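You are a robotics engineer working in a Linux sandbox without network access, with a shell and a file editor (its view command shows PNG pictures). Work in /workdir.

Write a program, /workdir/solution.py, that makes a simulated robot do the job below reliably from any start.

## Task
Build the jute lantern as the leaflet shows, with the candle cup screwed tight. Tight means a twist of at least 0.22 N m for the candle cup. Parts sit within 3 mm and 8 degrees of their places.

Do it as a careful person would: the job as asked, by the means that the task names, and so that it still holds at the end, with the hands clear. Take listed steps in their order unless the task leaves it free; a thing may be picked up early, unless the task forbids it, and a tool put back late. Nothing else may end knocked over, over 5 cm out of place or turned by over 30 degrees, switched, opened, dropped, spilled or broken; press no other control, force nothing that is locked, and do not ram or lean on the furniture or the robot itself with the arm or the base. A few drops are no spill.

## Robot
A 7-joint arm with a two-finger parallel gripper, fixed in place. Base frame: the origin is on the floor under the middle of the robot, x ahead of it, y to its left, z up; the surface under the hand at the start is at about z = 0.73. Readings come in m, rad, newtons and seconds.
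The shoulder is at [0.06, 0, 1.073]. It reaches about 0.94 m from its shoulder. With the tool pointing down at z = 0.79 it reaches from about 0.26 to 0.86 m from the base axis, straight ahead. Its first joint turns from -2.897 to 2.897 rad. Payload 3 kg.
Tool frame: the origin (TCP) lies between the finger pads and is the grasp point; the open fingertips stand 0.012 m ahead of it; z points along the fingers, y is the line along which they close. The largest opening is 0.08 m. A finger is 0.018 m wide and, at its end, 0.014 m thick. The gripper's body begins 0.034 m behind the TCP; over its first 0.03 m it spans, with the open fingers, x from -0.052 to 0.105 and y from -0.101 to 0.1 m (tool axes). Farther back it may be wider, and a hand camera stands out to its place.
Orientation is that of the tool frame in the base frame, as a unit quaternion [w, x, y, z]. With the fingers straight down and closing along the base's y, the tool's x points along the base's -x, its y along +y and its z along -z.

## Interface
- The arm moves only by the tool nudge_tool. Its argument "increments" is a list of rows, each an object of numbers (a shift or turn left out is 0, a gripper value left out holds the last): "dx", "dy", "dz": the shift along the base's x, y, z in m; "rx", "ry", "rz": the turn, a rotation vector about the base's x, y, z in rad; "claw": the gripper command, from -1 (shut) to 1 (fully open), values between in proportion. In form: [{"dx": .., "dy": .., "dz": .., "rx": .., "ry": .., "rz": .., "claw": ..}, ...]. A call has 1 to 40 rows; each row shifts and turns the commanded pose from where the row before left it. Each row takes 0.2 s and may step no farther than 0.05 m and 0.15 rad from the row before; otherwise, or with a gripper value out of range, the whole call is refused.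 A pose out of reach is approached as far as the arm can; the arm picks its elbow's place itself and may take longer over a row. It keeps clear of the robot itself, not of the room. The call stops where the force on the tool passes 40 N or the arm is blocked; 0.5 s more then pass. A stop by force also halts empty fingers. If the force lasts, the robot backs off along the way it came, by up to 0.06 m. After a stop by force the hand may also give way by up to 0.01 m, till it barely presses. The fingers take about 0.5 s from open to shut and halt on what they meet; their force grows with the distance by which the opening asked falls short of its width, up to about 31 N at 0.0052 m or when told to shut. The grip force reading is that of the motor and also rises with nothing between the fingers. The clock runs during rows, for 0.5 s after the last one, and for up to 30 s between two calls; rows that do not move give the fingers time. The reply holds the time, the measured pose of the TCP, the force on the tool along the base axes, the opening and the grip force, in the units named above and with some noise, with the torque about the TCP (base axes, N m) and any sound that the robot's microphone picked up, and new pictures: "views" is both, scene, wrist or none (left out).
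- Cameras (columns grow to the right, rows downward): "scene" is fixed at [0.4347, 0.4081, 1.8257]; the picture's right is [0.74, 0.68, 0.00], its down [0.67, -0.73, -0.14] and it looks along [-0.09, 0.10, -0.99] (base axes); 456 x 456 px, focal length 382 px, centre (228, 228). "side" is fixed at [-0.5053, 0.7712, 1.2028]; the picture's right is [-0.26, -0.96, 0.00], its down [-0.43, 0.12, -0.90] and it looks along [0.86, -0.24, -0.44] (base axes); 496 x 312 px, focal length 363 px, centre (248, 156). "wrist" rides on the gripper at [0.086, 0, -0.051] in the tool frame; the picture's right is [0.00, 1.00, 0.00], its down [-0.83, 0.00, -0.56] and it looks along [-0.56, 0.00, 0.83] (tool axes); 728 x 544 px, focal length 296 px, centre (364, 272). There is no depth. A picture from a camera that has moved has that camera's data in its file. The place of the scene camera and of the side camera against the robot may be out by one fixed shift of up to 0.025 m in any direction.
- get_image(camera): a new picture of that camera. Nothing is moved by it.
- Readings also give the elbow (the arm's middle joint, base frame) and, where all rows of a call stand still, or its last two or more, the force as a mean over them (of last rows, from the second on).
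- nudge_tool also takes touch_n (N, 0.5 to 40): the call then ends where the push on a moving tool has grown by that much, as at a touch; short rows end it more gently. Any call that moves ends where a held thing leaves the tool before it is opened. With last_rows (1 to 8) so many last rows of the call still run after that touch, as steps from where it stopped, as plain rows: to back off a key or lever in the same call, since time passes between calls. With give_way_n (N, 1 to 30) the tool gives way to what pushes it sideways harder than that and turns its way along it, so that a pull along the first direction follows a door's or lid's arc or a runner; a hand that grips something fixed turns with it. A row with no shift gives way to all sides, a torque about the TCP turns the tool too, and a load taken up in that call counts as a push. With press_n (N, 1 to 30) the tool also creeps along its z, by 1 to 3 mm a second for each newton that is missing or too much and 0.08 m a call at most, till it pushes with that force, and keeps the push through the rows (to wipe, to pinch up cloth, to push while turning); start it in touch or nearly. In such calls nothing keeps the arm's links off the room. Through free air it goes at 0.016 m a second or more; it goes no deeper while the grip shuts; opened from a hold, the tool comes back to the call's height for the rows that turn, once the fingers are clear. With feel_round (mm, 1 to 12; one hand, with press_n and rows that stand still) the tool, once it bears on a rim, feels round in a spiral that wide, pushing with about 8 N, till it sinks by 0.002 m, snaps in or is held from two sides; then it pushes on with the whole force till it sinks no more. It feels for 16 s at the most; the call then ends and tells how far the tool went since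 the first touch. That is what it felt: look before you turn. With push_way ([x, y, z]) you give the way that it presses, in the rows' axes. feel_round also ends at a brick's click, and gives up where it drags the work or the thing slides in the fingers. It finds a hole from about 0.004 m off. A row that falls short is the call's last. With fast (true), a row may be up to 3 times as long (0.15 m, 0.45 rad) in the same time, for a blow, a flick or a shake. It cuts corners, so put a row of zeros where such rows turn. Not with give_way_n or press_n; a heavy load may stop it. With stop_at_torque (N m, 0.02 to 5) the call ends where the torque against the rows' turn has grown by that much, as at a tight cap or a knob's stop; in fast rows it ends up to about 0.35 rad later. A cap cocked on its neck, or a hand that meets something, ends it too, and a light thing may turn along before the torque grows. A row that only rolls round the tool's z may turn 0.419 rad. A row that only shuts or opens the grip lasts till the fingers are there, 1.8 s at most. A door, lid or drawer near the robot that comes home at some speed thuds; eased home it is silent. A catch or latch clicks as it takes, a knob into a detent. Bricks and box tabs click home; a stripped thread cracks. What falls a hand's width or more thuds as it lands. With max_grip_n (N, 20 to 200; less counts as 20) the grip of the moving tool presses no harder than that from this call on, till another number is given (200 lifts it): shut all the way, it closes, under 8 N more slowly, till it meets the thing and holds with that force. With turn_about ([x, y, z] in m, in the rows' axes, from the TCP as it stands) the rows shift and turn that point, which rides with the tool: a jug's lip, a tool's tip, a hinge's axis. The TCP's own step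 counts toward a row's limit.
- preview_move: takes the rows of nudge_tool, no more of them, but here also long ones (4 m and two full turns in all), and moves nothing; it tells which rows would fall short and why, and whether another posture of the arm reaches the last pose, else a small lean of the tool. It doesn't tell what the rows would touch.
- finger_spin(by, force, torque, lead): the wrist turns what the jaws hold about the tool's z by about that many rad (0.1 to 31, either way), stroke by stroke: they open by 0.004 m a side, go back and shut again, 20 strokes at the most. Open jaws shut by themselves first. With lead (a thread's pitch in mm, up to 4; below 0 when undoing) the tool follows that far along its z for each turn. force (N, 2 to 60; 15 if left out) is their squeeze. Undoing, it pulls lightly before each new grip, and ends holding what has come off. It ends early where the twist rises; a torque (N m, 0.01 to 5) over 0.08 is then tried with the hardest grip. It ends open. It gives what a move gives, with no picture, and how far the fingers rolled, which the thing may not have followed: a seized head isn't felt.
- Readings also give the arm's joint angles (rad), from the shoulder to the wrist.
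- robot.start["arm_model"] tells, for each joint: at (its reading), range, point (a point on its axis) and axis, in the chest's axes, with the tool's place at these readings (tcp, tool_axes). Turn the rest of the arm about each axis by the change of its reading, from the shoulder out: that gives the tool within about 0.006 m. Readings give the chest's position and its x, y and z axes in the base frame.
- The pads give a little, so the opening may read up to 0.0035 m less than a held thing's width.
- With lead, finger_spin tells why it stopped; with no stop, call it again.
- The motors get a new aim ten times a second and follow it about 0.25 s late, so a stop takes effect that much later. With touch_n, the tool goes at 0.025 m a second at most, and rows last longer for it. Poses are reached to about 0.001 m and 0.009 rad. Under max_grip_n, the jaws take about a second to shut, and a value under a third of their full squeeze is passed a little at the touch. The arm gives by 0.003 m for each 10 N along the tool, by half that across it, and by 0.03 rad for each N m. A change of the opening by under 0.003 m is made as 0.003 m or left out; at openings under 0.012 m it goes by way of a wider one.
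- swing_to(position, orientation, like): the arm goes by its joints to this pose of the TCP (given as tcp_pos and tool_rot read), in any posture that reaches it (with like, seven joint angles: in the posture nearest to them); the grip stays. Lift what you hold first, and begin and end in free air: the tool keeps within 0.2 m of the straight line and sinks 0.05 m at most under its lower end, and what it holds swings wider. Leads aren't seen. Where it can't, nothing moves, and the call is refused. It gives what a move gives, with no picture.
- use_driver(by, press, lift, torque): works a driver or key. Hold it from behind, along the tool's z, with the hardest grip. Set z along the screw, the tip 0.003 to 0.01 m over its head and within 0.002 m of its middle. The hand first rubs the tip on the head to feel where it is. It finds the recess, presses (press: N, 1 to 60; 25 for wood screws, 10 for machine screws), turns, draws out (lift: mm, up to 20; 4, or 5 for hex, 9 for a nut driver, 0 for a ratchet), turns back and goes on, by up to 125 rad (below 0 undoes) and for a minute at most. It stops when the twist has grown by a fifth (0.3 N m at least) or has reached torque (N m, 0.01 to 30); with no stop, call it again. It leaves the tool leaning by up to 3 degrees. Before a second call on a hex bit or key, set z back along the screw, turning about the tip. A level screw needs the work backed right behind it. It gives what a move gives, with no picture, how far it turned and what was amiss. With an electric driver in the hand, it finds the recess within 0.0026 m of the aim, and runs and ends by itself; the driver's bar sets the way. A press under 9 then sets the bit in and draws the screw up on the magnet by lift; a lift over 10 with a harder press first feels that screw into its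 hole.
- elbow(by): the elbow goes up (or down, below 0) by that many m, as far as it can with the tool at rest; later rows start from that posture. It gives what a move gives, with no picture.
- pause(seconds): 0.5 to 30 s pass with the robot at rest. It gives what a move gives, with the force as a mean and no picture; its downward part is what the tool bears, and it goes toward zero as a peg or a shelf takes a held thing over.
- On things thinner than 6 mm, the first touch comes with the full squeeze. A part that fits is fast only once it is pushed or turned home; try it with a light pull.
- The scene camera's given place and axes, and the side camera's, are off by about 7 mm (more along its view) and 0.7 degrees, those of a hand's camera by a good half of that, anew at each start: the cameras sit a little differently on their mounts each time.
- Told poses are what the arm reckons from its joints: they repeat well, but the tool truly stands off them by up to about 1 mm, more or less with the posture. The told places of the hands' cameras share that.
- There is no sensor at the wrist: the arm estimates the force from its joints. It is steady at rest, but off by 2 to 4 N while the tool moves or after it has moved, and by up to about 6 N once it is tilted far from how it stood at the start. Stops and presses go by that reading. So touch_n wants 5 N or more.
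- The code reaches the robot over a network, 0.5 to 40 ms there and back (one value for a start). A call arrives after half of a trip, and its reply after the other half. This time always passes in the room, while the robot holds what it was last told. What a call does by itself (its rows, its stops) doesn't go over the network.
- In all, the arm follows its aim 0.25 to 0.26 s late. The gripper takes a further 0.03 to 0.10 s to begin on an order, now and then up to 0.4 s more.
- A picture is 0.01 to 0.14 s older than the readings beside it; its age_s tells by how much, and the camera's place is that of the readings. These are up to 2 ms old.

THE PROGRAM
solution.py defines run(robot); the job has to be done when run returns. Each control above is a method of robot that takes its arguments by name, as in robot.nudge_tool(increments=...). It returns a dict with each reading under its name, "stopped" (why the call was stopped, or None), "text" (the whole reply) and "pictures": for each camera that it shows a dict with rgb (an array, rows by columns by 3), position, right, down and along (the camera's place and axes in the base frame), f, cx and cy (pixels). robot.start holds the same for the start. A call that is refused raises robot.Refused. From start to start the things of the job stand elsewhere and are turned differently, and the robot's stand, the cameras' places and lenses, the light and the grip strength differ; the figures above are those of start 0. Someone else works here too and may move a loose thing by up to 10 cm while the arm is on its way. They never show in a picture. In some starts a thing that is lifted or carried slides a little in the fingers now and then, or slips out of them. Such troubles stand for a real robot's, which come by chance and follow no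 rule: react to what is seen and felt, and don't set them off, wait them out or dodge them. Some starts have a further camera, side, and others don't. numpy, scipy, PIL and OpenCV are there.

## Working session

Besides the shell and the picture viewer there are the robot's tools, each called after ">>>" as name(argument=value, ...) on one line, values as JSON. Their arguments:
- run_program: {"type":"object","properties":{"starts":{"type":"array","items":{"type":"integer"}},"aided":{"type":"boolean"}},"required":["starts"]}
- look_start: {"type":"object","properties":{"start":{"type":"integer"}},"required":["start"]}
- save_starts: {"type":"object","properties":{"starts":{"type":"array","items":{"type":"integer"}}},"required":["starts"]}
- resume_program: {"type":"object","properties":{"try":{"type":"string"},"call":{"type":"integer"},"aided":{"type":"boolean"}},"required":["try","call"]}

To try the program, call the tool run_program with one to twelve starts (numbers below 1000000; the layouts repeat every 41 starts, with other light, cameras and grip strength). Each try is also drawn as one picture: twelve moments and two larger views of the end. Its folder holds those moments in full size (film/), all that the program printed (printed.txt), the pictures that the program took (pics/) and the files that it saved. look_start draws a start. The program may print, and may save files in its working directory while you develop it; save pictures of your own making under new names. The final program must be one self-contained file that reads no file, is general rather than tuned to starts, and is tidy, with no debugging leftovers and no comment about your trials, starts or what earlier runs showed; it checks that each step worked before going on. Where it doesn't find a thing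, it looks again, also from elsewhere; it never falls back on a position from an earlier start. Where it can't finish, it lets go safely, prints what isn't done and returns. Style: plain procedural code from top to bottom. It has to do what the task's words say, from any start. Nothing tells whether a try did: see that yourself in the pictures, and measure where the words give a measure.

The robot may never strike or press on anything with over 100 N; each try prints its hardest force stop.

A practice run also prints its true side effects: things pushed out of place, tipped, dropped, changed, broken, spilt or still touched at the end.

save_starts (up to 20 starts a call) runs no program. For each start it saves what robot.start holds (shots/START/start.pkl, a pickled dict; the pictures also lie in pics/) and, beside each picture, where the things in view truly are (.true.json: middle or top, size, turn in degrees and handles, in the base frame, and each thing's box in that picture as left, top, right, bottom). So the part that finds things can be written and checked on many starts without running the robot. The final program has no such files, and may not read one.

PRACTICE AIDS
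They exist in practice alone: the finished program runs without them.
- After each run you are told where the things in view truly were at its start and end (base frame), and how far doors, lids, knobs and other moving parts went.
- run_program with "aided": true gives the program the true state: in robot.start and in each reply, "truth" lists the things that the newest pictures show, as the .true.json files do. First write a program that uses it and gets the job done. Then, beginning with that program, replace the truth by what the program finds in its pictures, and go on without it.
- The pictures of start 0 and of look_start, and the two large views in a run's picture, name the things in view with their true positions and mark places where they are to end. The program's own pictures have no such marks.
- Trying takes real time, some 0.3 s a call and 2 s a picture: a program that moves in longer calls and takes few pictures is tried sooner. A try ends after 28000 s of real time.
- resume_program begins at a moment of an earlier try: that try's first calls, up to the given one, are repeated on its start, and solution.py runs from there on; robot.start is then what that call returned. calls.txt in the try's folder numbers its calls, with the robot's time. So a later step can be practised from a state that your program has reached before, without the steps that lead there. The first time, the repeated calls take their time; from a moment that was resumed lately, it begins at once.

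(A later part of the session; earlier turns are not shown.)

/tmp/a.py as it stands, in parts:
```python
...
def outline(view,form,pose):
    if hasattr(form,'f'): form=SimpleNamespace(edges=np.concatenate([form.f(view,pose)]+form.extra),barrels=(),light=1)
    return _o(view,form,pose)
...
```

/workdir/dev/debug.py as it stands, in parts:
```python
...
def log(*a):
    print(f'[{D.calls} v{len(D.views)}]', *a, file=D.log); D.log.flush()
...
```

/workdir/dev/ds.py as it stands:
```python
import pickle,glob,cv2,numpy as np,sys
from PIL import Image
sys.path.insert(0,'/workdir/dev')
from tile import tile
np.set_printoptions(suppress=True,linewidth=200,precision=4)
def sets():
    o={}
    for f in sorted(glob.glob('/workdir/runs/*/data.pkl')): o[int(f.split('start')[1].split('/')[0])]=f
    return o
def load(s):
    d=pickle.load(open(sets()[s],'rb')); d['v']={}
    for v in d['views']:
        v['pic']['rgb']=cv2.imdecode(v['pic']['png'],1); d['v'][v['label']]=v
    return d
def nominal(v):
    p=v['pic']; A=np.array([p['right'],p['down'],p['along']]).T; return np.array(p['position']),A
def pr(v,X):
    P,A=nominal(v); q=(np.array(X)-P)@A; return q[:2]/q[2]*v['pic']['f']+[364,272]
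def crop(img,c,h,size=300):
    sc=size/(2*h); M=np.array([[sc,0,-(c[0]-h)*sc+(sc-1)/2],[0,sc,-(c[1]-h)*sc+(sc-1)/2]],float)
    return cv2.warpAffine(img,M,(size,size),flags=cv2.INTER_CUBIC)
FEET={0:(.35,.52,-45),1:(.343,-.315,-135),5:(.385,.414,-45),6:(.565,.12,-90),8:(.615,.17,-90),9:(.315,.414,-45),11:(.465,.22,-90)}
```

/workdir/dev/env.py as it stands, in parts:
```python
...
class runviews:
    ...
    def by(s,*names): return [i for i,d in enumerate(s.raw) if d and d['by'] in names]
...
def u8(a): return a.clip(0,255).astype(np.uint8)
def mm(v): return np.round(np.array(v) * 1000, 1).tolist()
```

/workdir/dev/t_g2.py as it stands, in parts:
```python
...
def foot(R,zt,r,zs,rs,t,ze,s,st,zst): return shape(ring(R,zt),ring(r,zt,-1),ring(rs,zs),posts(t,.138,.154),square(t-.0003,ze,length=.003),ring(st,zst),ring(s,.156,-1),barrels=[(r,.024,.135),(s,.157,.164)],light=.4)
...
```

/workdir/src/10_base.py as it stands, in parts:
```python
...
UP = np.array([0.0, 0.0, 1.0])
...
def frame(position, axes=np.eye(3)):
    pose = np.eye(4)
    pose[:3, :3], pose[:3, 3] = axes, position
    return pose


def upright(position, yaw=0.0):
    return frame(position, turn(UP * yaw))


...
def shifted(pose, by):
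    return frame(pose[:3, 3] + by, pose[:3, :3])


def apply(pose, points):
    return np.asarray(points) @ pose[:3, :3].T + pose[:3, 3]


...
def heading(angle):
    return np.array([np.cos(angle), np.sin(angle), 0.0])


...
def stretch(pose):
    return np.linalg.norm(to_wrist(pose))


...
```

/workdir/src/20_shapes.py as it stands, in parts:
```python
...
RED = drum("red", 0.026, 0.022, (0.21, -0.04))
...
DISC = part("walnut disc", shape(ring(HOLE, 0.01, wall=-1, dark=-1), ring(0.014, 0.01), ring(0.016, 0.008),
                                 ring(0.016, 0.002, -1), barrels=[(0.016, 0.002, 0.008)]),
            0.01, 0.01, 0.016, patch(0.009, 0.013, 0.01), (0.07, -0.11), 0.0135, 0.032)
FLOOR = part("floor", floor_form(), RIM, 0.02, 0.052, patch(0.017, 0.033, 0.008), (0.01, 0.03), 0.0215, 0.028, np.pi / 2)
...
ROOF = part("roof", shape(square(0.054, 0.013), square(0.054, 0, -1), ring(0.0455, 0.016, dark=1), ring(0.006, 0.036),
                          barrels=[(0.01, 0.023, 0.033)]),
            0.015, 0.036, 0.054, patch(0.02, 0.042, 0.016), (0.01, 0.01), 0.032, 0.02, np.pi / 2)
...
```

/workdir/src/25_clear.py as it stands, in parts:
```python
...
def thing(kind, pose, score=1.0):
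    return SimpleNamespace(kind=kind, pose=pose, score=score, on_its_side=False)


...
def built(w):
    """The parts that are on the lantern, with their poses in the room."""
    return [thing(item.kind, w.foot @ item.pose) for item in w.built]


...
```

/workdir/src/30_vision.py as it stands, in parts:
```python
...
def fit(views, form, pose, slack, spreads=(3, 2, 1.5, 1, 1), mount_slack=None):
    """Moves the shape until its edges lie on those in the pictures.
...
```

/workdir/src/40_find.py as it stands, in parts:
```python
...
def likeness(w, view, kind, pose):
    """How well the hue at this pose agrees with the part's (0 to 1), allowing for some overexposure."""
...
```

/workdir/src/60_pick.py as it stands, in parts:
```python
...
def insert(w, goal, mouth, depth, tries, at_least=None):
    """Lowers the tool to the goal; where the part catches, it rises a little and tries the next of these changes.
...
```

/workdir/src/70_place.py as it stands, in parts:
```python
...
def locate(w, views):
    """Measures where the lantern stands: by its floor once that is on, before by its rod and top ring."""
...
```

>>> run_program(starts=[93,128,6,51], aided=true)

```text
start 93: the program ran to its end; ended at 1150 s after 611 calls; force stops 0; side effects: none; picture: runs/066_start93/film.png
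truly, at the start (base frame, m): wound drum middle [0.425, 0.375, 0.749], turned 41.0 degrees; walnut disc middle [0.345, 0.625, 0.743], turned -17.0 degrees; wound drum middle [0.46, 0.635, 0.749], turned 126.0 degrees; walnut disc middle [0.33, 0.541, 0.743], turned 141.0 degrees; wound drum middle [0.61, 0.603, 0.745], turned 76.0 degrees; walnut disc middle [0.43, 0.54, 0.743], turned 130.0 degrees; wound drum middle [0.42, 0.477, 0.747], turned 67.0 degrees; slotted lantern floor middle [0.316, -0.033, 0.748], turned 97.0 degrees; battery candle middle [0.48, -0.102, 0.764], turned 61.0 degrees; wound shade panel middle [0.514, 0.007, 0.783], turned -87.0 degrees; wound shade panel middle [0.564, 0.01, 0.783], turned -87.0 degrees; wound shade panel middle [0.523, -0.132, 0.783], turned -87.0 degrees; wound shade panel middle [0.573, -0.129, 0.783], turned -87.0 degrees; lantern roof middle [0.333, -0.192, 0.756], turned 97.0 degrees; candle cup middle [0.456, 0.029, 0.75], turned -7.0 degrees; drum board middle [0.437, 0.514, 0.737], turned -88.0 degrees
truly, at the end (base frame, m): wound drum middle [0.465, 0.219, 0.765], turned 2.0 degrees; walnut disc middle [0.465, 0.22, 0.843], turned -55.0 degrees; wound drum middle [0.465, 0.219, 0.797], turned 85.0 degrees; walnut disc middle [0.465, 0.219, 0.781], turned 112.0 degrees; wound drum middle [0.465, 0.22, 0.828], turned -68.0 degrees; walnut disc middle [0.465, 0.22, 0.813], turned 96.0 degrees; wound drum middle [0.465, 0.22, 0.857], turned 28.0 degrees; slotted lantern floor middle [0.465, 0.22, 0.876], turned 161.0 degrees; battery candle middle [0.465, 0.22, 0.924], turned 132.0 degrees; wound shade panel middle [0.506, 0.206, 0.917], turned -109.0 degrees; wound shade panel middle [0.451, 0.179,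 0.917], turned 161.0 degrees; wound shade panel middle [0.479, 0.26, 0.917], turned -19.0 degrees; wound shade panel middle [0.427, 0.233, 0.917], turned -109.0 degrees; lantern roof middle [0.466, 0.221, 0.97], turned 161.0 degrees; candle cup middle [0.465, 0.22, 0.898], turned -170.0 degrees; lantern foot middle [0.465, 0.22, 0.813], turned -107.0 degrees
Setback: the fingers did not close on the walnut disc.
Setback: the fingers did not close on the yellow drum.
The lantern is built.

start 128: the program ran to its end; ended at 1063 s after 581 calls; force stops 0; side effects: none; picture: runs/066_start128/film.png
truly, at the start (base frame, m): wound drum middle [0.274, 0.525, 0.749], turned 70.0 degrees; walnut disc middle [0.093, 0.529, 0.743], turned 94.0 degrees; wound drum middle [0.097, 0.692, 0.749], turned 74.0 degrees; walnut disc middle [0.158, 0.625, 0.743], turned 130.0 degrees; wound drum middle [0.243, 0.747, 0.746], turned 152.0 degrees; walnut disc middle [0.198, 0.484, 0.743], turned -125.0 degrees; wound drum middle [0.037, 0.57, 0.747], turned 113.0 degrees; slotted lantern floor middle [0.454, 0.16, 0.748], turned -47.0 degrees; battery candle middle [0.493, 0.249, 0.764], turned 36.0 degrees; wound shade panel middle [0.596, 0.279, 0.783], turned -47.0 degrees; wound shade panel middle [0.633, 0.313, 0.783], turned -47.0 degrees; wound shade panel middle [0.692, 0.177, 0.783], turned -47.0 degrees; wound shade panel middle [0.728, 0.211, 0.783], turned -47.0 degrees; lantern roof middle [0.563, 0.043, 0.756], turned -47.0 degrees; candle cup middle [0.609, 0.149, 0.75], turned -19.0 degrees; shade board middle [0.582, 0.17, 0.739], turned -47.0 degrees
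truly, at the end (base frame, m): wound drum middle [0.385, 0.413, 0.765], turned 32.0 degrees; walnut disc middle [0.384, 0.412, 0.813], turned 12.0 degrees; wound drum middle [0.385, 0.412, 0.797], turned 9.0 degrees; walnut disc middle [0.385, 0.412, 0.843], turned 95.0 degrees; wound drum middle [0.385, 0.412, 0.828], turned -1.0 degrees; walnut disc middle [0.385, 0.412, 0.781], turned -165.0 degrees; wound drum middle [0.385, 0.413, 0.857], turned 52.0 degrees; slotted lantern floor middle [0.385, 0.413, 0.876], turned -62.0 degrees; battery candle middle [0.385, 0.412, 0.924], turned 64.0 degrees; wound shade panel middle [0.365, 0.45, 0.917], turned -152.0 degrees; wound shade panel middle [0.423, 0.433, 0.917], turned -62.0 degrees; wound shade panel middle [0.347, 0.393, 0.917], turned -62.0 degrees; wound shade panel middle [0.406, 0.375, 0.917], turned -152.0 degrees; lantern roof middle [0.386, 0.412, 0.97], turned 29.0 degrees; candle cup middle [0.385, 0.412, 0.898], turned 157.0 degrees; lantern foot middle [0.385, 0.412, 0.813], turned -61.0 degrees
Setback: the fingers touched something beside the red drum.
The lantern is built.

start 6: the program ran to its end; ended at 1063 s after 589 calls; force stops 0; side effects: none; picture: runs/066_start6/film.png
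truly, at the start (base frame, m): wound drum middle [0.517, 0.274, 0.749], turned -161.0 degrees; walnut disc middle [0.438, 0.544, 0.743], turned 25.0 degrees; wound drum middle [0.562, 0.478, 0.749], turned 146.0 degrees; walnut disc middle [0.432, 0.47, 0.743], turned 68.0 degrees; wound drum middle [0.633, 0.393, 0.748], turned 124.0 degrees; walnut disc middle [0.491, 0.468, 0.743], turned -21.0 degrees; wound drum middle [0.507, 0.383, 0.747], turned 46.0 degrees; slotted lantern floor middle [0.458, -0.097, 0.748], turned -1.0 degrees; battery candle middle [0.578, -0.16, 0.764], turned 107.0 degrees; wound shade panel middle [0.621, -0.072, 0.783], turned -91.0 degrees; wound shade panel middle [0.671, -0.073, 0.783], turned -91.0 degrees; wound shade panel middle [0.619, -0.212, 0.783], turned -91.0 degrees; wound shade panel middle [0.669, -0.213, 0.783], turned -91.0 degrees; lantern roof middle [0.519, -0.282, 0.756], turned -160.0 degrees; candle cup middle [0.551, -0.081, 0.75], turned 89.0 degrees; lantern foot middle [0.565, 0.12, 0.813], turned -90.0 degrees
truly, at the end (base frame, m): wound drum middle [0.564, 0.12, 0.765], turned 160.0 degrees; walnut disc middle [0.564, 0.12, 0.781], turned -36.0 degrees; wound drum middle [0.565, 0.12, 0.797], turned 63.0 degrees; walnut disc middle [0.565, 0.12, 0.813], turned -24.0 degrees; wound drum middle [0.565, 0.12, 0.828], turned 83.0 degrees; walnut disc middle [0.565, 0.12, 0.843], turned -59.0 degrees; wound drum middle [0.564, 0.12, 0.857], turned 6.0 degrees; slotted lantern floor middle [0.564, 0.12, 0.876], turned -17.0 degrees; battery candle middle [0.564, 0.119, 0.924], turned 157.0 degrees; wound shade panel middle [0.523, 0.132, 0.917], turned -107.0 degrees; wound shade panel middle [0.551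, 0.079, 0.917], turned 163.0 degrees; wound shade panel middle [0.577, 0.161, 0.917], turned 163.0 degrees; wound shade panel middle [0.605, 0.108, 0.917], turned -107.0 degrees; lantern roof middle [0.564, 0.119, 0.97], turned -107.0 degrees; candle cup middle [0.564, 0.12, 0.898], turned -70.0 degrees; lantern foot middle [0.564, 0.12, 0.813], turned -107.0 degrees
Setback: the white drum slipped out of the fingers.
The lantern is built.

start 51: the program ran to its end; ended at 957 s after 542 calls; force stops 0; side effects: none; picture: runs/066_start51/film.png
truly, at the start (base frame, m): wound drum middle [0.562, 0.463, 0.749], turned 30.0 degrees; walnut disc middle [0.456, 0.644, 0.743], turned -101.0 degrees; wound drum middle [0.506, 0.559, 0.749], turned 71.0 degrees; walnut disc middle [0.383, 0.564, 0.743], turned 83.0 degrees; wound drum middle [0.556, 0.364, 0.748], turned 39.0 degrees; walnut disc middle [0.421, 0.425, 0.743], turned 150.0 degrees; wound drum middle [0.485, 0.455, 0.747], turned -90.0 degrees; slotted lantern floor middle [0.386, 0.012, 0.748], turned -96.0 degrees; battery candle middle [0.529, 0.036, 0.764], turned -160.0 degrees; wound shade panel middle [0.569, -0.018, 0.783], turned -96.0 degrees; wound shade panel middle [0.618, -0.023, 0.783], turned -96.0 degrees; wound shade panel middle [0.554, -0.157, 0.783], turned -96.0 degrees; wound shade panel middle [0.603, -0.162, 0.783], turned -96.0 degrees; lantern roof middle [0.388, -0.115, 0.756], turned 86.0 degrees; candle cup middle [0.49, -0.182, 0.75], turned 53.0 degrees; lantern foot middle [0.515, 0.22, 0.813], turned -90.0 degrees
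truly, at the end (base frame, m): wound drum middle [0.515, 0.219, 0.765], turned -51.0 degrees; walnut disc middle [0.515, 0.219, 0.781], turned -136.0 degrees; wound drum middle [0.515, 0.219, 0.797], turned 35.0 degrees; walnut disc middle [0.515, 0.219, 0.843], turned 46.0 degrees; wound drum middle [0.516, 0.22, 0.828], turned 15.0 degrees; walnut disc middle [0.515, 0.219, 0.813], turned 150.0 degrees; wound drum middle [0.515, 0.219, 0.857], turned -127.0 degrees; slotted lantern floor middle [0.516, 0.219, 0.876], turned -105.0 degrees; battery candle middle [0.515, 0.22, 0.924], turned -176.0 degrees; wound shade panel middle [0.557, 0.208, 0.917], turned -105.0 degrees; wound shade panel middle [0.474, 0.231, 0.917], turned -105.0 degrees; wound shade panel middle [0.527, 0.261, 0.917], turned -15.0 degrees; wound shade panel middle [0.504, 0.178, 0.917], turned 165.0 degrees; lantern roof middle [0.517, 0.221, 0.97], turned 165.0 degrees; candle cup middle [0.515, 0.219, 0.898], turned -104.0 degrees; lantern foot middle [0.515, 0.219, 0.813], turned -104.0 degrees
The lantern is built.
```

```bash
cd /workdir && for s in 93 128 6; do echo == $s; grep -B5 -A9 TROUBLE runs/066_start$s/log.txt | cut -c1-190; done | head -120; for s in 93 128 6 51; do echo == $s; awk '/===== 16 roof/{p=1} p' runs/066_start$s/log.txt | grep -E "check_grip|locate|insert|is_seated.*roof" | cut -c1-170; done
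```

```text
== 93
[107 v29] insert calls 3 off [-0.7, -0.0, -0.9] F [0.6, 0.5, -0.8]
[111 v30] is_seated True red drum views 1 like 0.98 e=0.69 off [0.1, -0.3, -0.7] err [-0.1, -0.2, 1.3] yaw -0.0 t=217 real=344
[111 v30] ===== 4 walnut disc
[117 v32] examine walnut disc e=0.33 at [430.4, 539.7, 740.0] lean 0.0 err [-77.6, 50.7, 2.0] yaw 0.0 pitch 0 open 0.048 wrist 0.1 room 20.0
[121 v32] grip to 0.0 width 0.0 f 22.4 F [-1.2, 0.3, -0.4]
[122 v32] TROUBLE in take the fingers did not close on the walnut disc last fit 0.3
[128 v33] find_lantern_again [464.8, 219.8, 730.0]
[128 v33] ===== 4 walnut disc
[140 v37] survey floor[316,-33]81 roof[332,-192]68 cup[456,29]75 yellow[608,602]50 candle[480,-102]72 white[420,476]60 panel[522,-133]71 panel[573,-131]64 panel[515,7]55 panel[566,11]54 disc
[145 v39] examine walnut disc e=0.63 at [508.1, 487.8, 740.3] lean 0.0 err [0.1, -1.2, 2.3] yaw -0.0 pitch 0 open 0.048 wrist -0.1 room 18.600000381469727
[151 v40] take e=0.72 bias [-0.0, 0.1, 0.1] width 30.5 f 31.5 inhand [-0.4, 0.1, 14.0] j [ 0.9  0.8 -0.1  1.7  0.1  0.7 -0.8]
[157 v42] check_grip e=0.70 n=1 slide [-0.3, -0.0, 0.2] twist [-0.1 -0.1 -0. ] err [-0.3, -1.2, 2.1] yaw -0.0
[157 v42] locate e=0.53 top [464.9, 219.9, 886.7] moved [0.1, 0.1, 0.7] yaw -0.0 lean [-0.01  0.03]
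[162 v42] insert calls 3 off [0.0, 0.3, -1.2] F [-0.9, 0.9, -1.1]
[166 v43] is_seated True walnut disc views 1 like 0.67 e=0.49 off [-0.2, 0.1, 1.2] err [0.9, -1.1, 0.7] yaw -0.0 t=342 real=523
[166 v43] ===== 5 yellow drum
[174 v46] examine yellow drum e=0.67 at [608.1, 601.0, 738.0] lean 14.6 err [0.4, -1.1, 2.7] yaw -0.0 pitch 20 open 0.062 wrist 1.8 room 20.0
[176 v46] follow SHORT [-1.5, -1.4, 5.6] at [610.2, 601.4, 770.0] j [ 0.86  1.47 -0.06  0.46 -0.03  1.15 -2.54] 
[177 v46] follow SHORT [-0.7, -1.9, 5.8] at [609.9, 600.5, 765.4] j [ 0.86  1.48 -0.06  0.44 -0.02  1.14 -2.54] 
[185 v46] TROUBLE in take the fingers did not close on the yellow drum last fit 0.38
[188 v46] follow SHORT [1.8, -1.5, -5.6] at [593.3, 578.8, 1024.4] j [ 0.86  0.85 -0.02  0.93 -0.07  1.3  -2.55] 
[191 v47] find_lantern_again [465.1, 219.7, 730.0]
[191 v47] ===== 5 yellow drum
[203 v51] survey floor[316,-33]83 roof[332,-192]69 cup[456,29]76 yellow[616,600]53 candle[480,-102]75 white[419,476]63 panel[522,-134]76 panel[573,-131]69 panel[513,9]55 panel[565,10]53 disc
[210 v54] examine yellow drum e=0.62 at [616.7, 599.2, 737.0] lean 10.4 err [1.4, -1.1, 2.8] yaw -0.0 pitch 20 open 0.062 wrist 1.8 room 20.0
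[216 v55] take e=0.44 bias [0.8, 0.3, 1.9] width 41.3 f 8.8 inhand [-4.6, 0.4, 20.7] j [ 0.8  1.3  0.1  0.8 -0.2  1.  -2.5]
[222 v57] check_grip e=0.51 n=1 slide [-0.8, -0.2, 0.6] twist [0.3 0.1 0.1] err [-0.5, -0.1, 2.6] yaw 0.0
[222 v57] locate e=0.50 top [465.2, 219.2, 886.5] moved [0.1, -0.5, 0.5] yaw -0.0 lean [0.07 0.01]
[227 v57] insert calls 3 off [-0.1, 0.6, 0.1] F [-1.2, 1.4, 0.0]
== 128
[86 v24] ===== 3 red drum
[92 v26] examine red drum e=0.44 at [97.5, 691.4, 737.3] lean 0.0 err [-43.5, -11.6, -0.7] yaw 0.0 pitch 0 open 0.068 wrist -0.5 room 10.699999809265137
[94 v26]   stop  [0.0978, 0.6916, 0.7708] [-1.1, -3.6, 6.3] 0.068
[96 v26]   stop  [0.0959, 0.691, 0.7721] [-0.1, 0.5, -1.0] 0.068
[98 v26]   stop  [0.0992, 0.6927, 0.7712] [-0.9, 1.2, 0.2] 0.068
[98 v26] TROUBLE in take the fingers touched something beside the red drum last fit 0.4
[104 v27] find_lantern_again [385.0, 413.0, 730.0]
[104 v27] ===== 3 red drum
[116 v31] survey floor[453,160]82 roof[563,43]58 cup[609,148]74 red[141,703]33 yellow[245,748]49 candle[493,249]73 white[37,570]70 panel[597,278]72 panel[691,176]60 panel[634,311]49 panel[72
[121 v33] examine red drum e=0.72 at [141.3, 702.3, 737.8] lean 0.0 err [0.3, -0.7, -0.2] yaw 0.0 pitch 0 open 0.068 wrist 0.4 room 13.399999618530273
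[127 v34] take e=0.46 bias [0.9, -0.4, 0.9] width 47.6 f 5.0 inhand [0.3, -0.2, 20.8] j [ 1.3  0.9  0.1  1.5 -0.2  0.8 -1.1]
[133 v36] check_grip e=0.53 n=1 slide [-0.1, 0.1, -0.1] twist [ 0.3 -0.7 -0. ] err [-0.1, -0.6, 0.8] yaw -0.0
[133 v36] locate e=0.64 top [385.3, 412.8, 886.0] moved [0.3, -0.2, 0.0] yaw -0.0 lean [-0.03 -0.04]
[138 v36] insert calls 3 off [0.0, 0.2, -0.6] F [-2.3, 0.2, -1.4]
[142 v37] is_seated True red drum views 1 like 0.98 e=0.67 off [0.5, 0.0, -0.5] err [-0.6, -0.2, 0.0] yaw -0.0 t=305 real=481
== 6
[192 v48] ===== 7 white drum
[198 v50] examine white drum e=0.74 at [507.6, 382.7, 738.8] lean 0.0 err [0.6, -0.3, 0.8] yaw -0.0 pitch 0 open 0.056 wrist 0.1 room 19.399999618530273
[204 v51] take e=0.56 bias [-0.0, -0.5, 0.5] width 36.4 f 5.8 inhand [0.1, 0.4, 17.0] j [ 0.5  0.6  0.2  2.  -0.2  0.5 -0.7]
[205 v51] HEARD thud
[205 v51]   stop stopped in row 7: the held thing left the tool; the commande [0.5077, 0.3828, 0.9404] [-1.8, -1.2, -0.7] 0.0338
[205 v51] TROUBLE in follow the white drum slipped out of the fingers last fit 0.56
[210 v52] find_lantern_again [564.2, 122.3, 730.0]
[217 v55] is_seated False white drum views 3 like 0.00 e=0.25 off [0.0, -0.0, -0.4] err [-0.8, 1.3, 29.0] yaw -0.0 t=381 real=538
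[225 v59] rummage white drum  .
[225 v59] stuck_on_lantern 0 .
[225 v59] ===== 7 white drum
[237 v63] survey floor[459,-97]88 roof[521,-281]65 cup[551,-80]76 candle[579,-159]79 white[507,381]58 panel[619,-211]79 panel[669,-212]73 panel[621,-70]71 panel[670,-70]52
[242 v65] examine white drum e=0.72 at [507.8, 381.6, 738.9] lean 0.0 err [-0.2, -0.4, 0.9] yaw 0.0 pitch 0 open 0.056 wrist 0.1 room 18.299999237060547
[248 v66] take e=0.59 bias [-0.1, -0.6, 0.2] width 36.4 f 5.8 inhand [0.2, 0.4, 17.4] j [ 0.3  0.7  0.4  2.  -0.5  0.5 -0.5]
[254 v68] check_grip e=0.56 n=1 slide [-0.0, -0.0, -0.1] twist [ 0.2 -0.5 -0. ] err [-0.5, 0.2, 1.3] yaw -0.0
== 93
[590 v163] check_grip e=0.55 n=1 slide [0.1, 0.3, -0.1] twist [ 0.3 -0.1 -0.2] err [-0.6, -1.6, 1.4] yaw -0.2
[590 v163] locate e=0.66 top [464.8, 219.2, 886.7] moved [-0.5, 0.2, 0.1] yaw 70.9 lean [-0.01  0.03]
[594 v163] insert calls 2 off [0.4, 0.1, 2.8] F [-3.1, 0.6, 7.5]
[598 v164] is_seated True roof views 1 like 1.00 e=0.62 off [1.1, 0.3, -0.1] err [-1.2, -1.8, 2.2] yaw -0.1 t=1133 real=2413
== 128
[560 v158] check_grip e=0.58 n=1 slide [0.1, 0.0, -0.1] twist [-0.2  0.3 -0.2] err [0.4, -0.8, 0.2] yaw -0.3
[560 v158] locate e=0.68 top [384.7, 411.7, 885.9] moved [-0.6, -0.6, 0.5] yaw 28.3 lean [-0.14 -0.15]
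[564 v158] insert calls 2 off [1.0, 0.1, 2.3] F [-1.8, -0.5, -2.3]
[568 v159] is_seated True roof views 1 like 0.99 e=0.72 off [1.2, 0.1, -0.5] err [-1.5, -0.1, 1.4] yaw -0.7 t=1046 real=2643
== 6
[568 v163] check_grip e=0.59 n=1 slide [0.2, 0.1, -0.2] twist [-0.1  0.  -0.2] err [1.0, 1.1, 0.8] yaw 0.6
[568 v163] locate e=0.56 top [564.2, 120.1, 886.4] moved [0.3, -0.5, -0.2] yaw -16.6 lean [-0.02 -0.14]
[572 v163] insert calls 2 off [-0.1, -0.1, 2.3] F [-0.3, 0.5, 4.0]
[576 v164] is_seated True roof views 1 like 0.95 e=0.60 off [-0.2, -0.2, 0.1] err [0.0, 1.2, 1.9] yaw 0.4 t=1045 real=2527
== 51
[521 v146] check_grip e=0.57 n=1 slide [-0.1, 0.1, 0.3] twist [-0.  -0.1 -0.1] err [-0.3, -1.2, 0.9] yaw -0.1
[521 v146] locate e=0.53 top [515.1, 219.7, 885.5] moved [-0.0, 0.2, -0.2] yaw -14.7 lean [0.01 0.01]
[525 v146] insert calls 2 off [0.9, 0.7, 3.1] F [-0.9, 0.5, 1.3]
[529 v147] is_seated True roof views 1 like 1.00 e=0.51 off [1.0, 1.1, -0.2] err [-1.9, -1.4, 1.0] yaw 0.3 t=940 real=1985
```

```bash
cd /workdir && cat > dev/t1.py <<'E'
import sys; sys.path.insert(0,'dev')
from env import *
from PIL import Image
rows=[]
for r,ids,k,p in (('066_start93',(31,32),DISC,[.4304,.5397,.74]),('066_start128',(25,26),RED,[.0975,.6914,.7373])):
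    V=runviews(r); row=[]
    for i in ids:
        v=V[i]; print(r,i,v.by,round(fit([v],k.form,upright(p),[0.001]*3+[0.01]*2+[0],(1.5,1))[1],2), round(likeness(v.w,v,k,upright(p)),2))
        im=u8(v.rgb).copy()
        for q in outline(v,k.form,upright(p))[1]: cv2.circle(im,tuple(q.round().astype(int).tolist()),1,(0,255,0),-1)
        row.append(cv2.resize(im,None,fx=.7,fy=.7,interpolation=cv2.INTER_AREA))
    rows.append(np.hstack(row))
Image.fromarray(np.vstack(rows)).save('dev/o1.png')
V=runviews('066_start93')
for i in (44,45,46,52,53,54,55):
    v=V[i]; print(i,v.by,mm(v.tool[:3,3]),v.tool[:3,2].round(2),'stretch',round(stretch(v.tool),4))
v=V[46]
for z in (.77,.7654,.7596,.7546): print(z,stretch(frame([.61,.601,z],v.tool[:3,:3])))
E
python dev/t1.py; sed -n 174,186p runs/066_start93/calls.txt | cut -c1-200; grep -h SHORT runs/06[2-6]*/log.txt | cut -c1-150 | head -30
```

```text
066_start93 31 examine 0.66 0.86
066_start93 32 examine 0.03 0.63
066_start128 25 examine 0.89 0.92
066_start128 26 examine 0.12 0.62
44 examine [541.2, 584.4, 802.4] [ 0.25  0.07 -0.97] stretch 0.6336
45 examine [607.6, 601.5, 798.1] [ 0.27  0.07 -0.96] stretch 0.6874
46 examine [608.9, 601.8, 799.2] [ 0.26  0.07 -0.96] stretch 0.6895
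52 examine [549.5, 582.0, 799.4] [ 0.26  0.07 -0.96] stretch 0.6362
53 examine [617.3, 599.9, 793.4] [ 0.32  0.08 -0.94] stretch 0.686
54 examine [617.7, 599.9, 794.9] [ 0.21  0.08 -0.97] stretch 0.697
55 take [617.8, 599.8, 758.4] [ 0.16  0.02 -0.99] stretch 0.7161
0.77 0.6941646659244843
0.7654 0.6949872419970354
0.7596 0.6960662110457005
0.7546 0.6970336297966623
174 353.8 s nudge_tool
175 355.6 s nudge_tool
176 357.9 s nudge_tool
177 359.2 s nudge_tool
178 360.7 s nudge_tool
179 362.4 s nudge_tool
180 363.8 s nudge_tool
181 365.1 s nudge_tool
182 366.4 s nudge_tool
183 367.7 s nudge_tool
184 369.0 s nudge_tool
185 370.3 s nudge_tool
186 371.6 s nudge_tool
[144 v38] follow SHORT [-3.3, -0.8, 6.2] at [614.2, 600.8, 784.1] j [ 0.73  1.42  0.24  0.52 -0.12  1.13 -3.12] 
[168 v45] follow SHORT [-3.4, -1.1, 5.8] at [614.2, 600.4, 783.4] j [ 0.7   1.45  0.37  0.48 -0.25  1.16 -3.1 ] 
[192 v52] follow SHORT [-2.9, -1.6, 4.8] at [614.5, 599.7, 782.5] j [ 0.68  1.45  0.42  0.5  -0.31  1.15 -3.09] 
[216 v59] follow SHORT [-2.7, -1.4, 6.4] at [614.4, 600.3, 783.7] j [ 0.67  1.47  0.52  0.48 -0.48  1.18 -2.78] 
[176 v46] follow SHORT [-1.5, -1.4, 5.6] at [610.2, 601.4, 770.0] j [ 0.86  1.47 -0.06  0.46 -0.03  1.15 -2.54] 
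[177 v46] follow SHORT [-0.7, -1.9, 5.8] at [609.9, 600.5, 765.4] j [ 0.86  1.48 -0.06  0.44 -0.02  1.14 -2.54] 
[188 v46] follow SHORT [1.8, -1.5, -5.6] at [593.3, 578.8, 1024.4] j [ 0.86  0.85 -0.02  0.93 -0.07  1.3  -2.55] 
```

View /workdir/dev/o1.png

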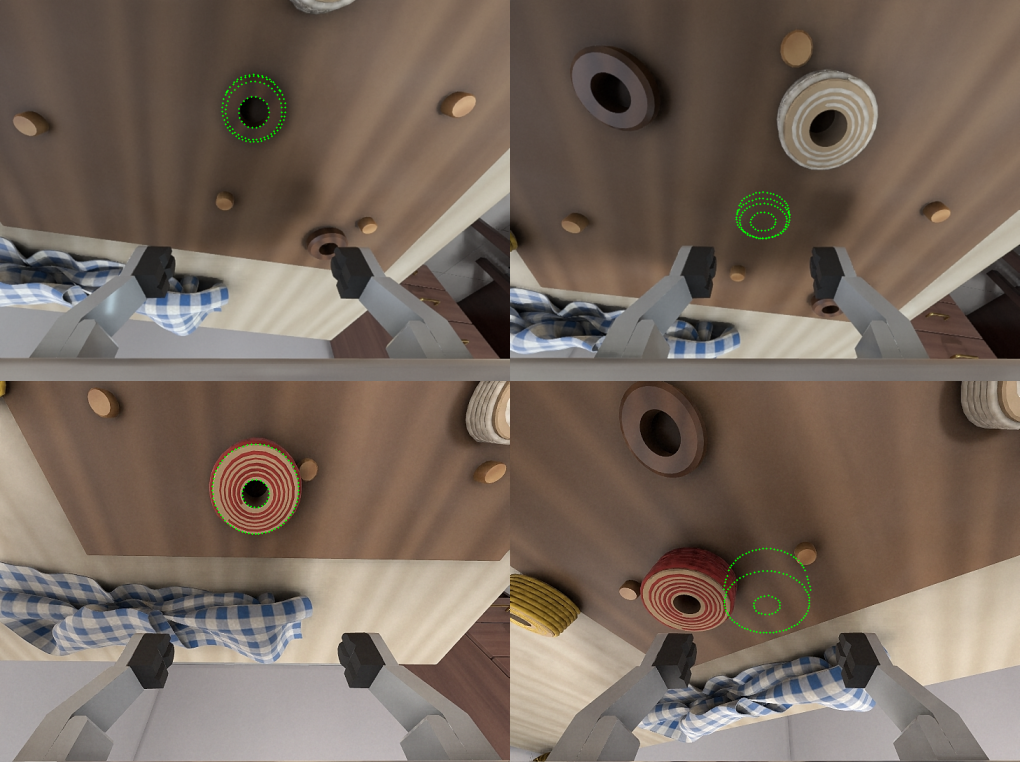

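```bash
cd /workdir && cat > dev/t1.py <<'E'
import sys; sys.path.insert(0,'dev')
from env import *
import collections
S=collections.defaultdict(list)
for r in ('066_start93','066_start128','066_start6','066_start51'):
    V=runviews(r)
    for i in V.by('take'):
        w=V.w(i); it=w.taken[-1]; k=it.kind
        S[k.name].append(round(fit([V[i-1]],k.form,it.pose,[0.001]*3+[0.01]*3,(1.5,1))[1],2))
    L=V.by('look_at'); n=V.by('line_up')[-1]
    before=[i for i in L if i<n][-5:]; after=[i for i in L if i>n][-5:]
    def true(i,name): return [np.array(t['centre']) for j in after for t in V.raw[j]['truth'] if name in t['name']][0]
    fl,ro=true(0,'floor'),true(0,'roof'); print(r,'true floor',mm(fl),'roof-floor',mm(ro-fl),'foot-floor',mm(true(0,'foot')-fl))
    def top(w): return mm(apply(w.foot,UP*.146)[:2]-fl[:2]), mm(apply(w.foot,UP*.24)[:2]-fl[:2])
    print('  known before',top(V.w(before[0])),'with roof',top(V.w(after[0])))
    for name,ids in (('before',before),('after',after)):
        for sub in ([0,1,2,3,4],[0,4],[1,3]):
            w=V.w(ids[0]); w.built=w.built[:14]; views=[V[ids[j]] for j in sub]
            seat=V.w(after[0]).built[-1].pose
            if name=='after': w.built.append(thing(ROOF,seat))
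            locate(w,views); s=''
            if name=='after':
                p,e=fit(views,ROOF.form,w.foot@seat,[.002]*3+[.01,.01,.03],(4,3,2,1.5,1)); s=f'roof rel {mm(apply(p,UP*.018)-apply(w.foot@seat,UP*.018))} rel vertical {mm(apply(p,UP*.018)-apply(w.foot,UP*.146))[:2]} abs {mm(apply(p,UP*.018)-ro)} e {e:.2f}'
            print('  ',name,sub,top(w),s)
for k,v in S.items(): print(k,sorted(map(float,v)))
E
python dev/t1.py; python - <<'E'
import re,glob,collections
S=collections.defaultdict(list)
for f in glob.glob('/workdir/runs/06[0-6]*/log.txt'):
    k=None
    for l in open(f):
        m=re.search(r'\] examine (.*?) e=',l)
        if m: k=m.group(1)
        m=re.search(r'\] take e=([\d.]+)',l)
        if m: S[k].append(float(m.group(1)))
for k,v in S.items(): print(k,len(v),sorted(v)[:6],sorted(v)[len(v)//2])
E
```

```text
066_start93 true floor [465.0, 220.0, 876.0] roof-floor [1.0, 1.0, 94.0] foot-floor [0.0, 0.0, -63.0]
  known before ([0.2, -0.9], [0.3, -0.9]) with roof ([-0.2, -0.8], [-0.2, -0.8])
   before [0, 1, 2, 3, 4] ([-0.2, -0.7], [-0.2, -0.7]) 
   before [0, 4] ([-0.3, -0.6], [-0.2, -0.6]) 
   before [1, 3] ([-0.4, -1.8], [-0.3, -1.8]) 
   after [0, 1, 2, 3, 4] ([-0.3, -0.8], [-0.2, -0.8]) roof rel [1.6, 0.7, 0.0] rel vertical [1.7, 0.8] abs [0.4, -1.0, 2.0] e 0.55
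   after [0, 4] ([-0.4, -0.8], [-0.3, -0.8]) roof rel [1.8, 0.9, 0.0] rel vertical [1.9, 0.9] abs [0.5, -0.9, 2.1] e 0.59
   after [1, 3] ([-0.5, -2.1], [-0.4, -2.1]) roof rel [1.8, 1.9, -0.1] rel vertical [1.9, 2.0] abs [0.4, -1.2, 2.1] e 0.53
066_start128 true floor [385.0, 413.0, 876.0] roof-floor [1.0, -1.0, 94.0] foot-floor [0.0, -1.0, -63.0]
  known before ([0.3, -0.8], [0.1, -0.5]) with roof ([-0.3, -1.4], [-0.5, -1.1])
   before [0, 1, 2, 3, 4] ([-0.2, -1.2], [-0.5, -1.0]) 
   before [0, 4] ([-0.5, -1.3], [-0.7, -1.0]) 
   before [1, 3] ([0.0, -1.1], [-0.2, -0.9]) 
   after [0, 1, 2, 3, 4] ([-0.1, -1.2], [-0.3, -1.0]) roof rel [1.0, -0.3, -0.9] rel vertical [0.7, -0.1] abs [-0.4, -0.3, 0.7] e 0.64
   after [0, 4] ([-0.2, -1.3], [-0.5, -1.0]) roof rel [0.8, -0.4, -0.6] rel vertical [0.6, -0.1] abs [-0.7, -0.4, 0.7] e 0.62
   after [1, 3] ([0.2, -1.1], [0.0, -0.8]) roof rel [0.8, -0.6, -0.4] rel vertical [0.5, -0.4] abs [-0.2, -0.5, 0.9] e 0.70
066_start6 true floor [564.0, 120.0, 876.0] roof-floor [0.0, -1.0, 94.0] foot-floor [0.0, 0.0, -63.0]
  known before ([-0.1, 0.7], [-0.3, 0.7]) with roof ([0.3, 0.1], [0.0, 0.2])
   before [0, 1, 2, 3, 4] ([0.1, 0.6], [-0.1, 0.6]) 
   before [0, 4] ([-0.0, 0.9], [-0.3, 1.0]) 
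   before [1, 3] ([0.3, 0.4], [0.0, 0.4]) 
   after [0, 1, 2, 3, 4] ([-1.4, -1.3], [-1.6, -1.2]) roof rel [1.5, 1.2, 1.6] rel vertical [1.2, 1.2] abs [-0.2, 1.0, 1.7] e 0.57
   after [0, 4] ([-0.7, 1.0], [-1.0, 1.0]) roof rel [0.9, -0.8, 0.8] rel vertical [0.7, -0.8] abs [-0.1, 1.2, 1.6] e 0.56
   after [1, 3] ([-1.7, -1.1], [-1.9, -1.1]) roof rel [1.6, 0.8, -0.0] rel vertical [1.3, 0.8] abs [-0.4, 0.7, 1.7] e 0.61
066_start51 true floor [516.0, 219.0, 876.0] roof-floor [1.0, 2.0, 94.0] foot-floor [-1.0, 0.0, -63.0]
  known before ([-0.9, 0.4], [-0.9, 0.4]) with roof ([-0.9, 0.7], [-0.9, 0.6])
   before [0, 1, 2, 3, 4] ([-1.1, 0.5], [-1.2, 0.5]) 
   before [0, 4] ([-1.2, 0.6], [-1.2, 0.6]) 
   before [1, 3] ([-1.5, -0.6], [-1.5, -0.6]) 
   after [0, 1, 2, 3, 4] ([-1.1, 0.6], [-1.1, 0.5]) roof rel [1.4, 1.3, -0.1] rel vertical [1.4, 1.3] abs [-0.7, -0.2, 0.5] e 0.49
   after [0, 4] ([-1.0, 0.6], [-1.0, 0.6]) roof rel [1.5, 1.4, -0.3] rel vertical [1.5, 1.4] abs [-0.5, -0.0, 0.6] e 0.53
   after [1, 3] ([-1.5, -0.4], [-1.5, -0.4]) roof rel [1.8, 2.1, -0.3] rel vertical [1.8, 2.1] abs [-0.7, -0.4, 0.7] e 0.46
brown drum [0.49, 0.72, 0.73, 0.83]
walnut disc [0.63, 0.66, 0.66, 0.67, 0.69, 0.7, 0.71, 0.73, 0.73, 0.76, 0.77, 0.78]
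red drum [0.69, 0.71, 0.72, 0.77]
yellow drum [0.64, 0.71, 0.75, 0.76]
white drum [0.56, 0.68, 0.71, 0.72, 0.72]
floor [0.85, 0.87, 0.89, 0.89]
candle cup [0.78, 0.78, 0.8, 0.85]
candle [0.58, 0.61, 0.62, 0.63]
panel [0.49, 0.49, 0.52, 0.53, 0.54, 0.57, 0.58, 0.59, 0.6, 0.63, 0.65, 0.66, 0.66, 0.67, 0.68, 0.71]
roof [0.42, 0.49, 0.59, 0.61]
brown drum 11 [0.36, 0.37, 0.39, 0.4, 0.4, 0.42] 0.42
walnut disc 33 [0.66, 0.68, 0.68, 0.69, 0.69, 0.7] 0.73
red drum 11 [0.3, 0.42, 0.43, 0.45, 0.45, 0.46] 0.46
yellow drum 12 [0.16, 0.37, 0.37, 0.38, 0.41, 0.44] 0.45
white drum 12 [0.31, 0.4, 0.4, 0.41, 0.47, 0.48] 0.48
floor 18 [0.73, 0.75, 0.75, 0.76, 0.76, 0.76] 0.78
candle cup 15 [0.76, 0.77, 0.79, 0.8, 0.82, 0.82] 0.84
candle 15 [0.24, 0.47, 0.5, 0.54, 0.54, 0.57] 0.57
panel 89 [0.37, 0.41, 0.45, 0.51, 0.51, 0.53] 0.67
roof 13 [0.37, 0.42, 0.43, 0.44, 0.49, 0.5] 0.5
fallen panel 51 [0.4, 0.43, 0.44, 0.45, 0.45, 0.46] 0.51
laid panel 29 [0.44, 0.47, 0.47, 0.47, 0.48, 0.48] 0.5
```

```bash
cd /workdir && cat > dev/t1.py <<'E'
import sys; sys.path.insert(0,'dev')
import env
from env import *
import collections
S=collections.defaultdict(list); N=collections.defaultdict(list)
_fit=env.fit; last=[]
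def spy(views,form,pose,*a,**k):
    r=_fit(views,form,pose,*a,**k); last.append((r[1],views,form,r[0])); return r
env.fit=spy
for r in ('066_start93','066_start128','066_start6','066_start51'):
    V=runviews(r); L=V.by('line_up')
    for a,b in zip(L[::2],L[1::2]):
        assert b==a+1
        w=V.w(b); k=w.held.kind
        if k is FLOOR: continue
        last.clear(); locate(w,[V[a],V[b]]); e,views,form,pose=max(last,key=lambda x:x[0])
        S[k.name].append((round(float(_fit(views[-1:],form,pose,[0]*6,(1,))[1]),2),len(outline(views[-1],form,pose)[0])))
        N[k.name]+=[round(float(_fit(views[-1:],form,shifted(pose,heading(t)*.045),[0]*6,(1,))[1]),2) for t in range(6)]
for k,v in S.items(): print(k,sorted(v)[:7],'neg',np.percentile(N[k],[50,90,100]))
E
python dev/t1.py
```

```text
brown drum [(0.58, 12), (0.59, 152), (0.63, 144), (0.67, 136)] neg [0.115 0.257 0.34 ]
walnut disc [(0.44, 124), (0.47, 124), (0.47, 164), (0.49, 124), (0.52, 188), (0.57, 164), (0.58, 164)] neg [0.065 0.279 0.36 ]
red drum [(0.57, 176), (0.64, 173), (0.66, 160), (0.7, 175)] neg [0.075 0.281 0.31 ]
yellow drum [(0.51, 152), (0.56, 152), (0.6, 79), (0.67, 78)] neg [0.115 0.304 0.43 ]
white drum [(0.39, 112), (0.51, 112), (0.6, 112), (0.61, 112)] neg [0.085 0.234 0.41 ]
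candle cup [(0.79, 394), (0.81, 391), (0.82, 402), (0.84, 461)] neg [0.055 0.107 0.14 ]
candle [(0.8, 275), (0.81, 319), (0.85, 313), (0.87, 334)] neg [0.07  0.097 0.11 ]
panel [(0.51, 72), (0.6, 68), (0.71, 65), (0.78, 74), (0.8, 158), (0.8, 284), (0.81, 294)] neg [0.06 0.11 0.29]
roof [(0.51, 32), (0.58, 32), (0.69, 32), (0.74, 31)] neg [0.02  0.077 0.1  ]
```

```bash
cd /workdir && grep -E "not where|did not close|does not look right|touched something" runs/0[3-6]*/printed.txt | sed 's/printed.txt:Setback://; s/runs\///' | sort | uniq -c | cut -c1-130 | head -60; ls -d runs/0[3-6]* | wc -l
```

```text
      1 030_start6/ the candle is not where it was seen.
      1 030_start8/ the walnut disc is not where it was seen.
      1 030_start9/ the walnut disc is not where it was seen.
      1 031_start14/ the fingers did not close on the walnut disc.
      1 031_start15/ the yellow drum is not where it was seen.
      1 033_start1/ the candle is not where it was seen.
      4 034_start1/ the fingers did not close on the fallen panel.
      3 034_start1/ the fingers touched something beside the fallen panel.
      2 036_start12/ the fingers did not close on the panel.
      4 036_start12/ the panel does not look right from close by.
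      1 036_start12/ the panel is not where it was seen.
      7 037_start12/ the fingers did not close on the fallen panel.
      2 039_start12/ the panel does not look right from close by.
      6 043_start52/ the fingers did not close on the floor.
      1 043_start52/ the fingers did not close on the yellow drum.
      2 043_start52/ the floor does not look right from close by.
      2 043_start58/ the white drum does not look right from close by.
      8 043_start60/ the lantern is not where it was.
      1 054_start44/ the fingers did not close on the yellow drum.
      1 054_start56/ the fingers did not close on the fallen panel.
      4 054_start56/ the fingers touched something beside the fallen panel.
      1 054_start58/ the walnut disc is not where it was seen.
      1 056_start45/ the red drum is not where it was seen.
      1 056_start46/ the panel does not look right from close by.
      1 057_start56/ the fallen panel does not look right from close by.
      1 057_start56/ the fingers did not close on the panel.
      6 060_start15/ the fingers did not close on the panel.
     10 060_start15/ the fingers touched something beside the panel.
      5 060_start5/ the panel does not look right from close by.
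      1 060_start5/ the panel is not where it was seen.
      2 061_start0/ the fallen panel does not look right from close by.
      1 061_start0/ the fingers did not close on the panel.
      1 061_start0/ the fingers touched something beside the panel.
      5 061_start0/ the panel does not look right from close by.
      8 061_start0/ the panel is not where it was seen.
      3 061_start1/ the fallen panel does not look right from close by.
      1 061_start1/ the fallen panel is not where it was seen.
      2 061_start1/ the panel does not look right from close by.
      6 061_start1/ the panel is not where it was seen.
      1 061_start8/ the fingers did not close on the candle cup.
      1 061_start8/ the fingers touched something beside the panel.
      1 062_start101/ the white drum is not where it was seen.
      8 062_start95/ the foot is not where it seemed to be.
      1 063_start95/printed.txt:the foot is not where it seemed to be
      1 065_start128/ the fingers did not close on the candle.
      1 066_start128/ the fingers touched something beside the red drum.
      1 066_start93/ the fingers did not close on the walnut disc.
      1 066_start93/ the fingers did not close on the yellow drum.
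102
```

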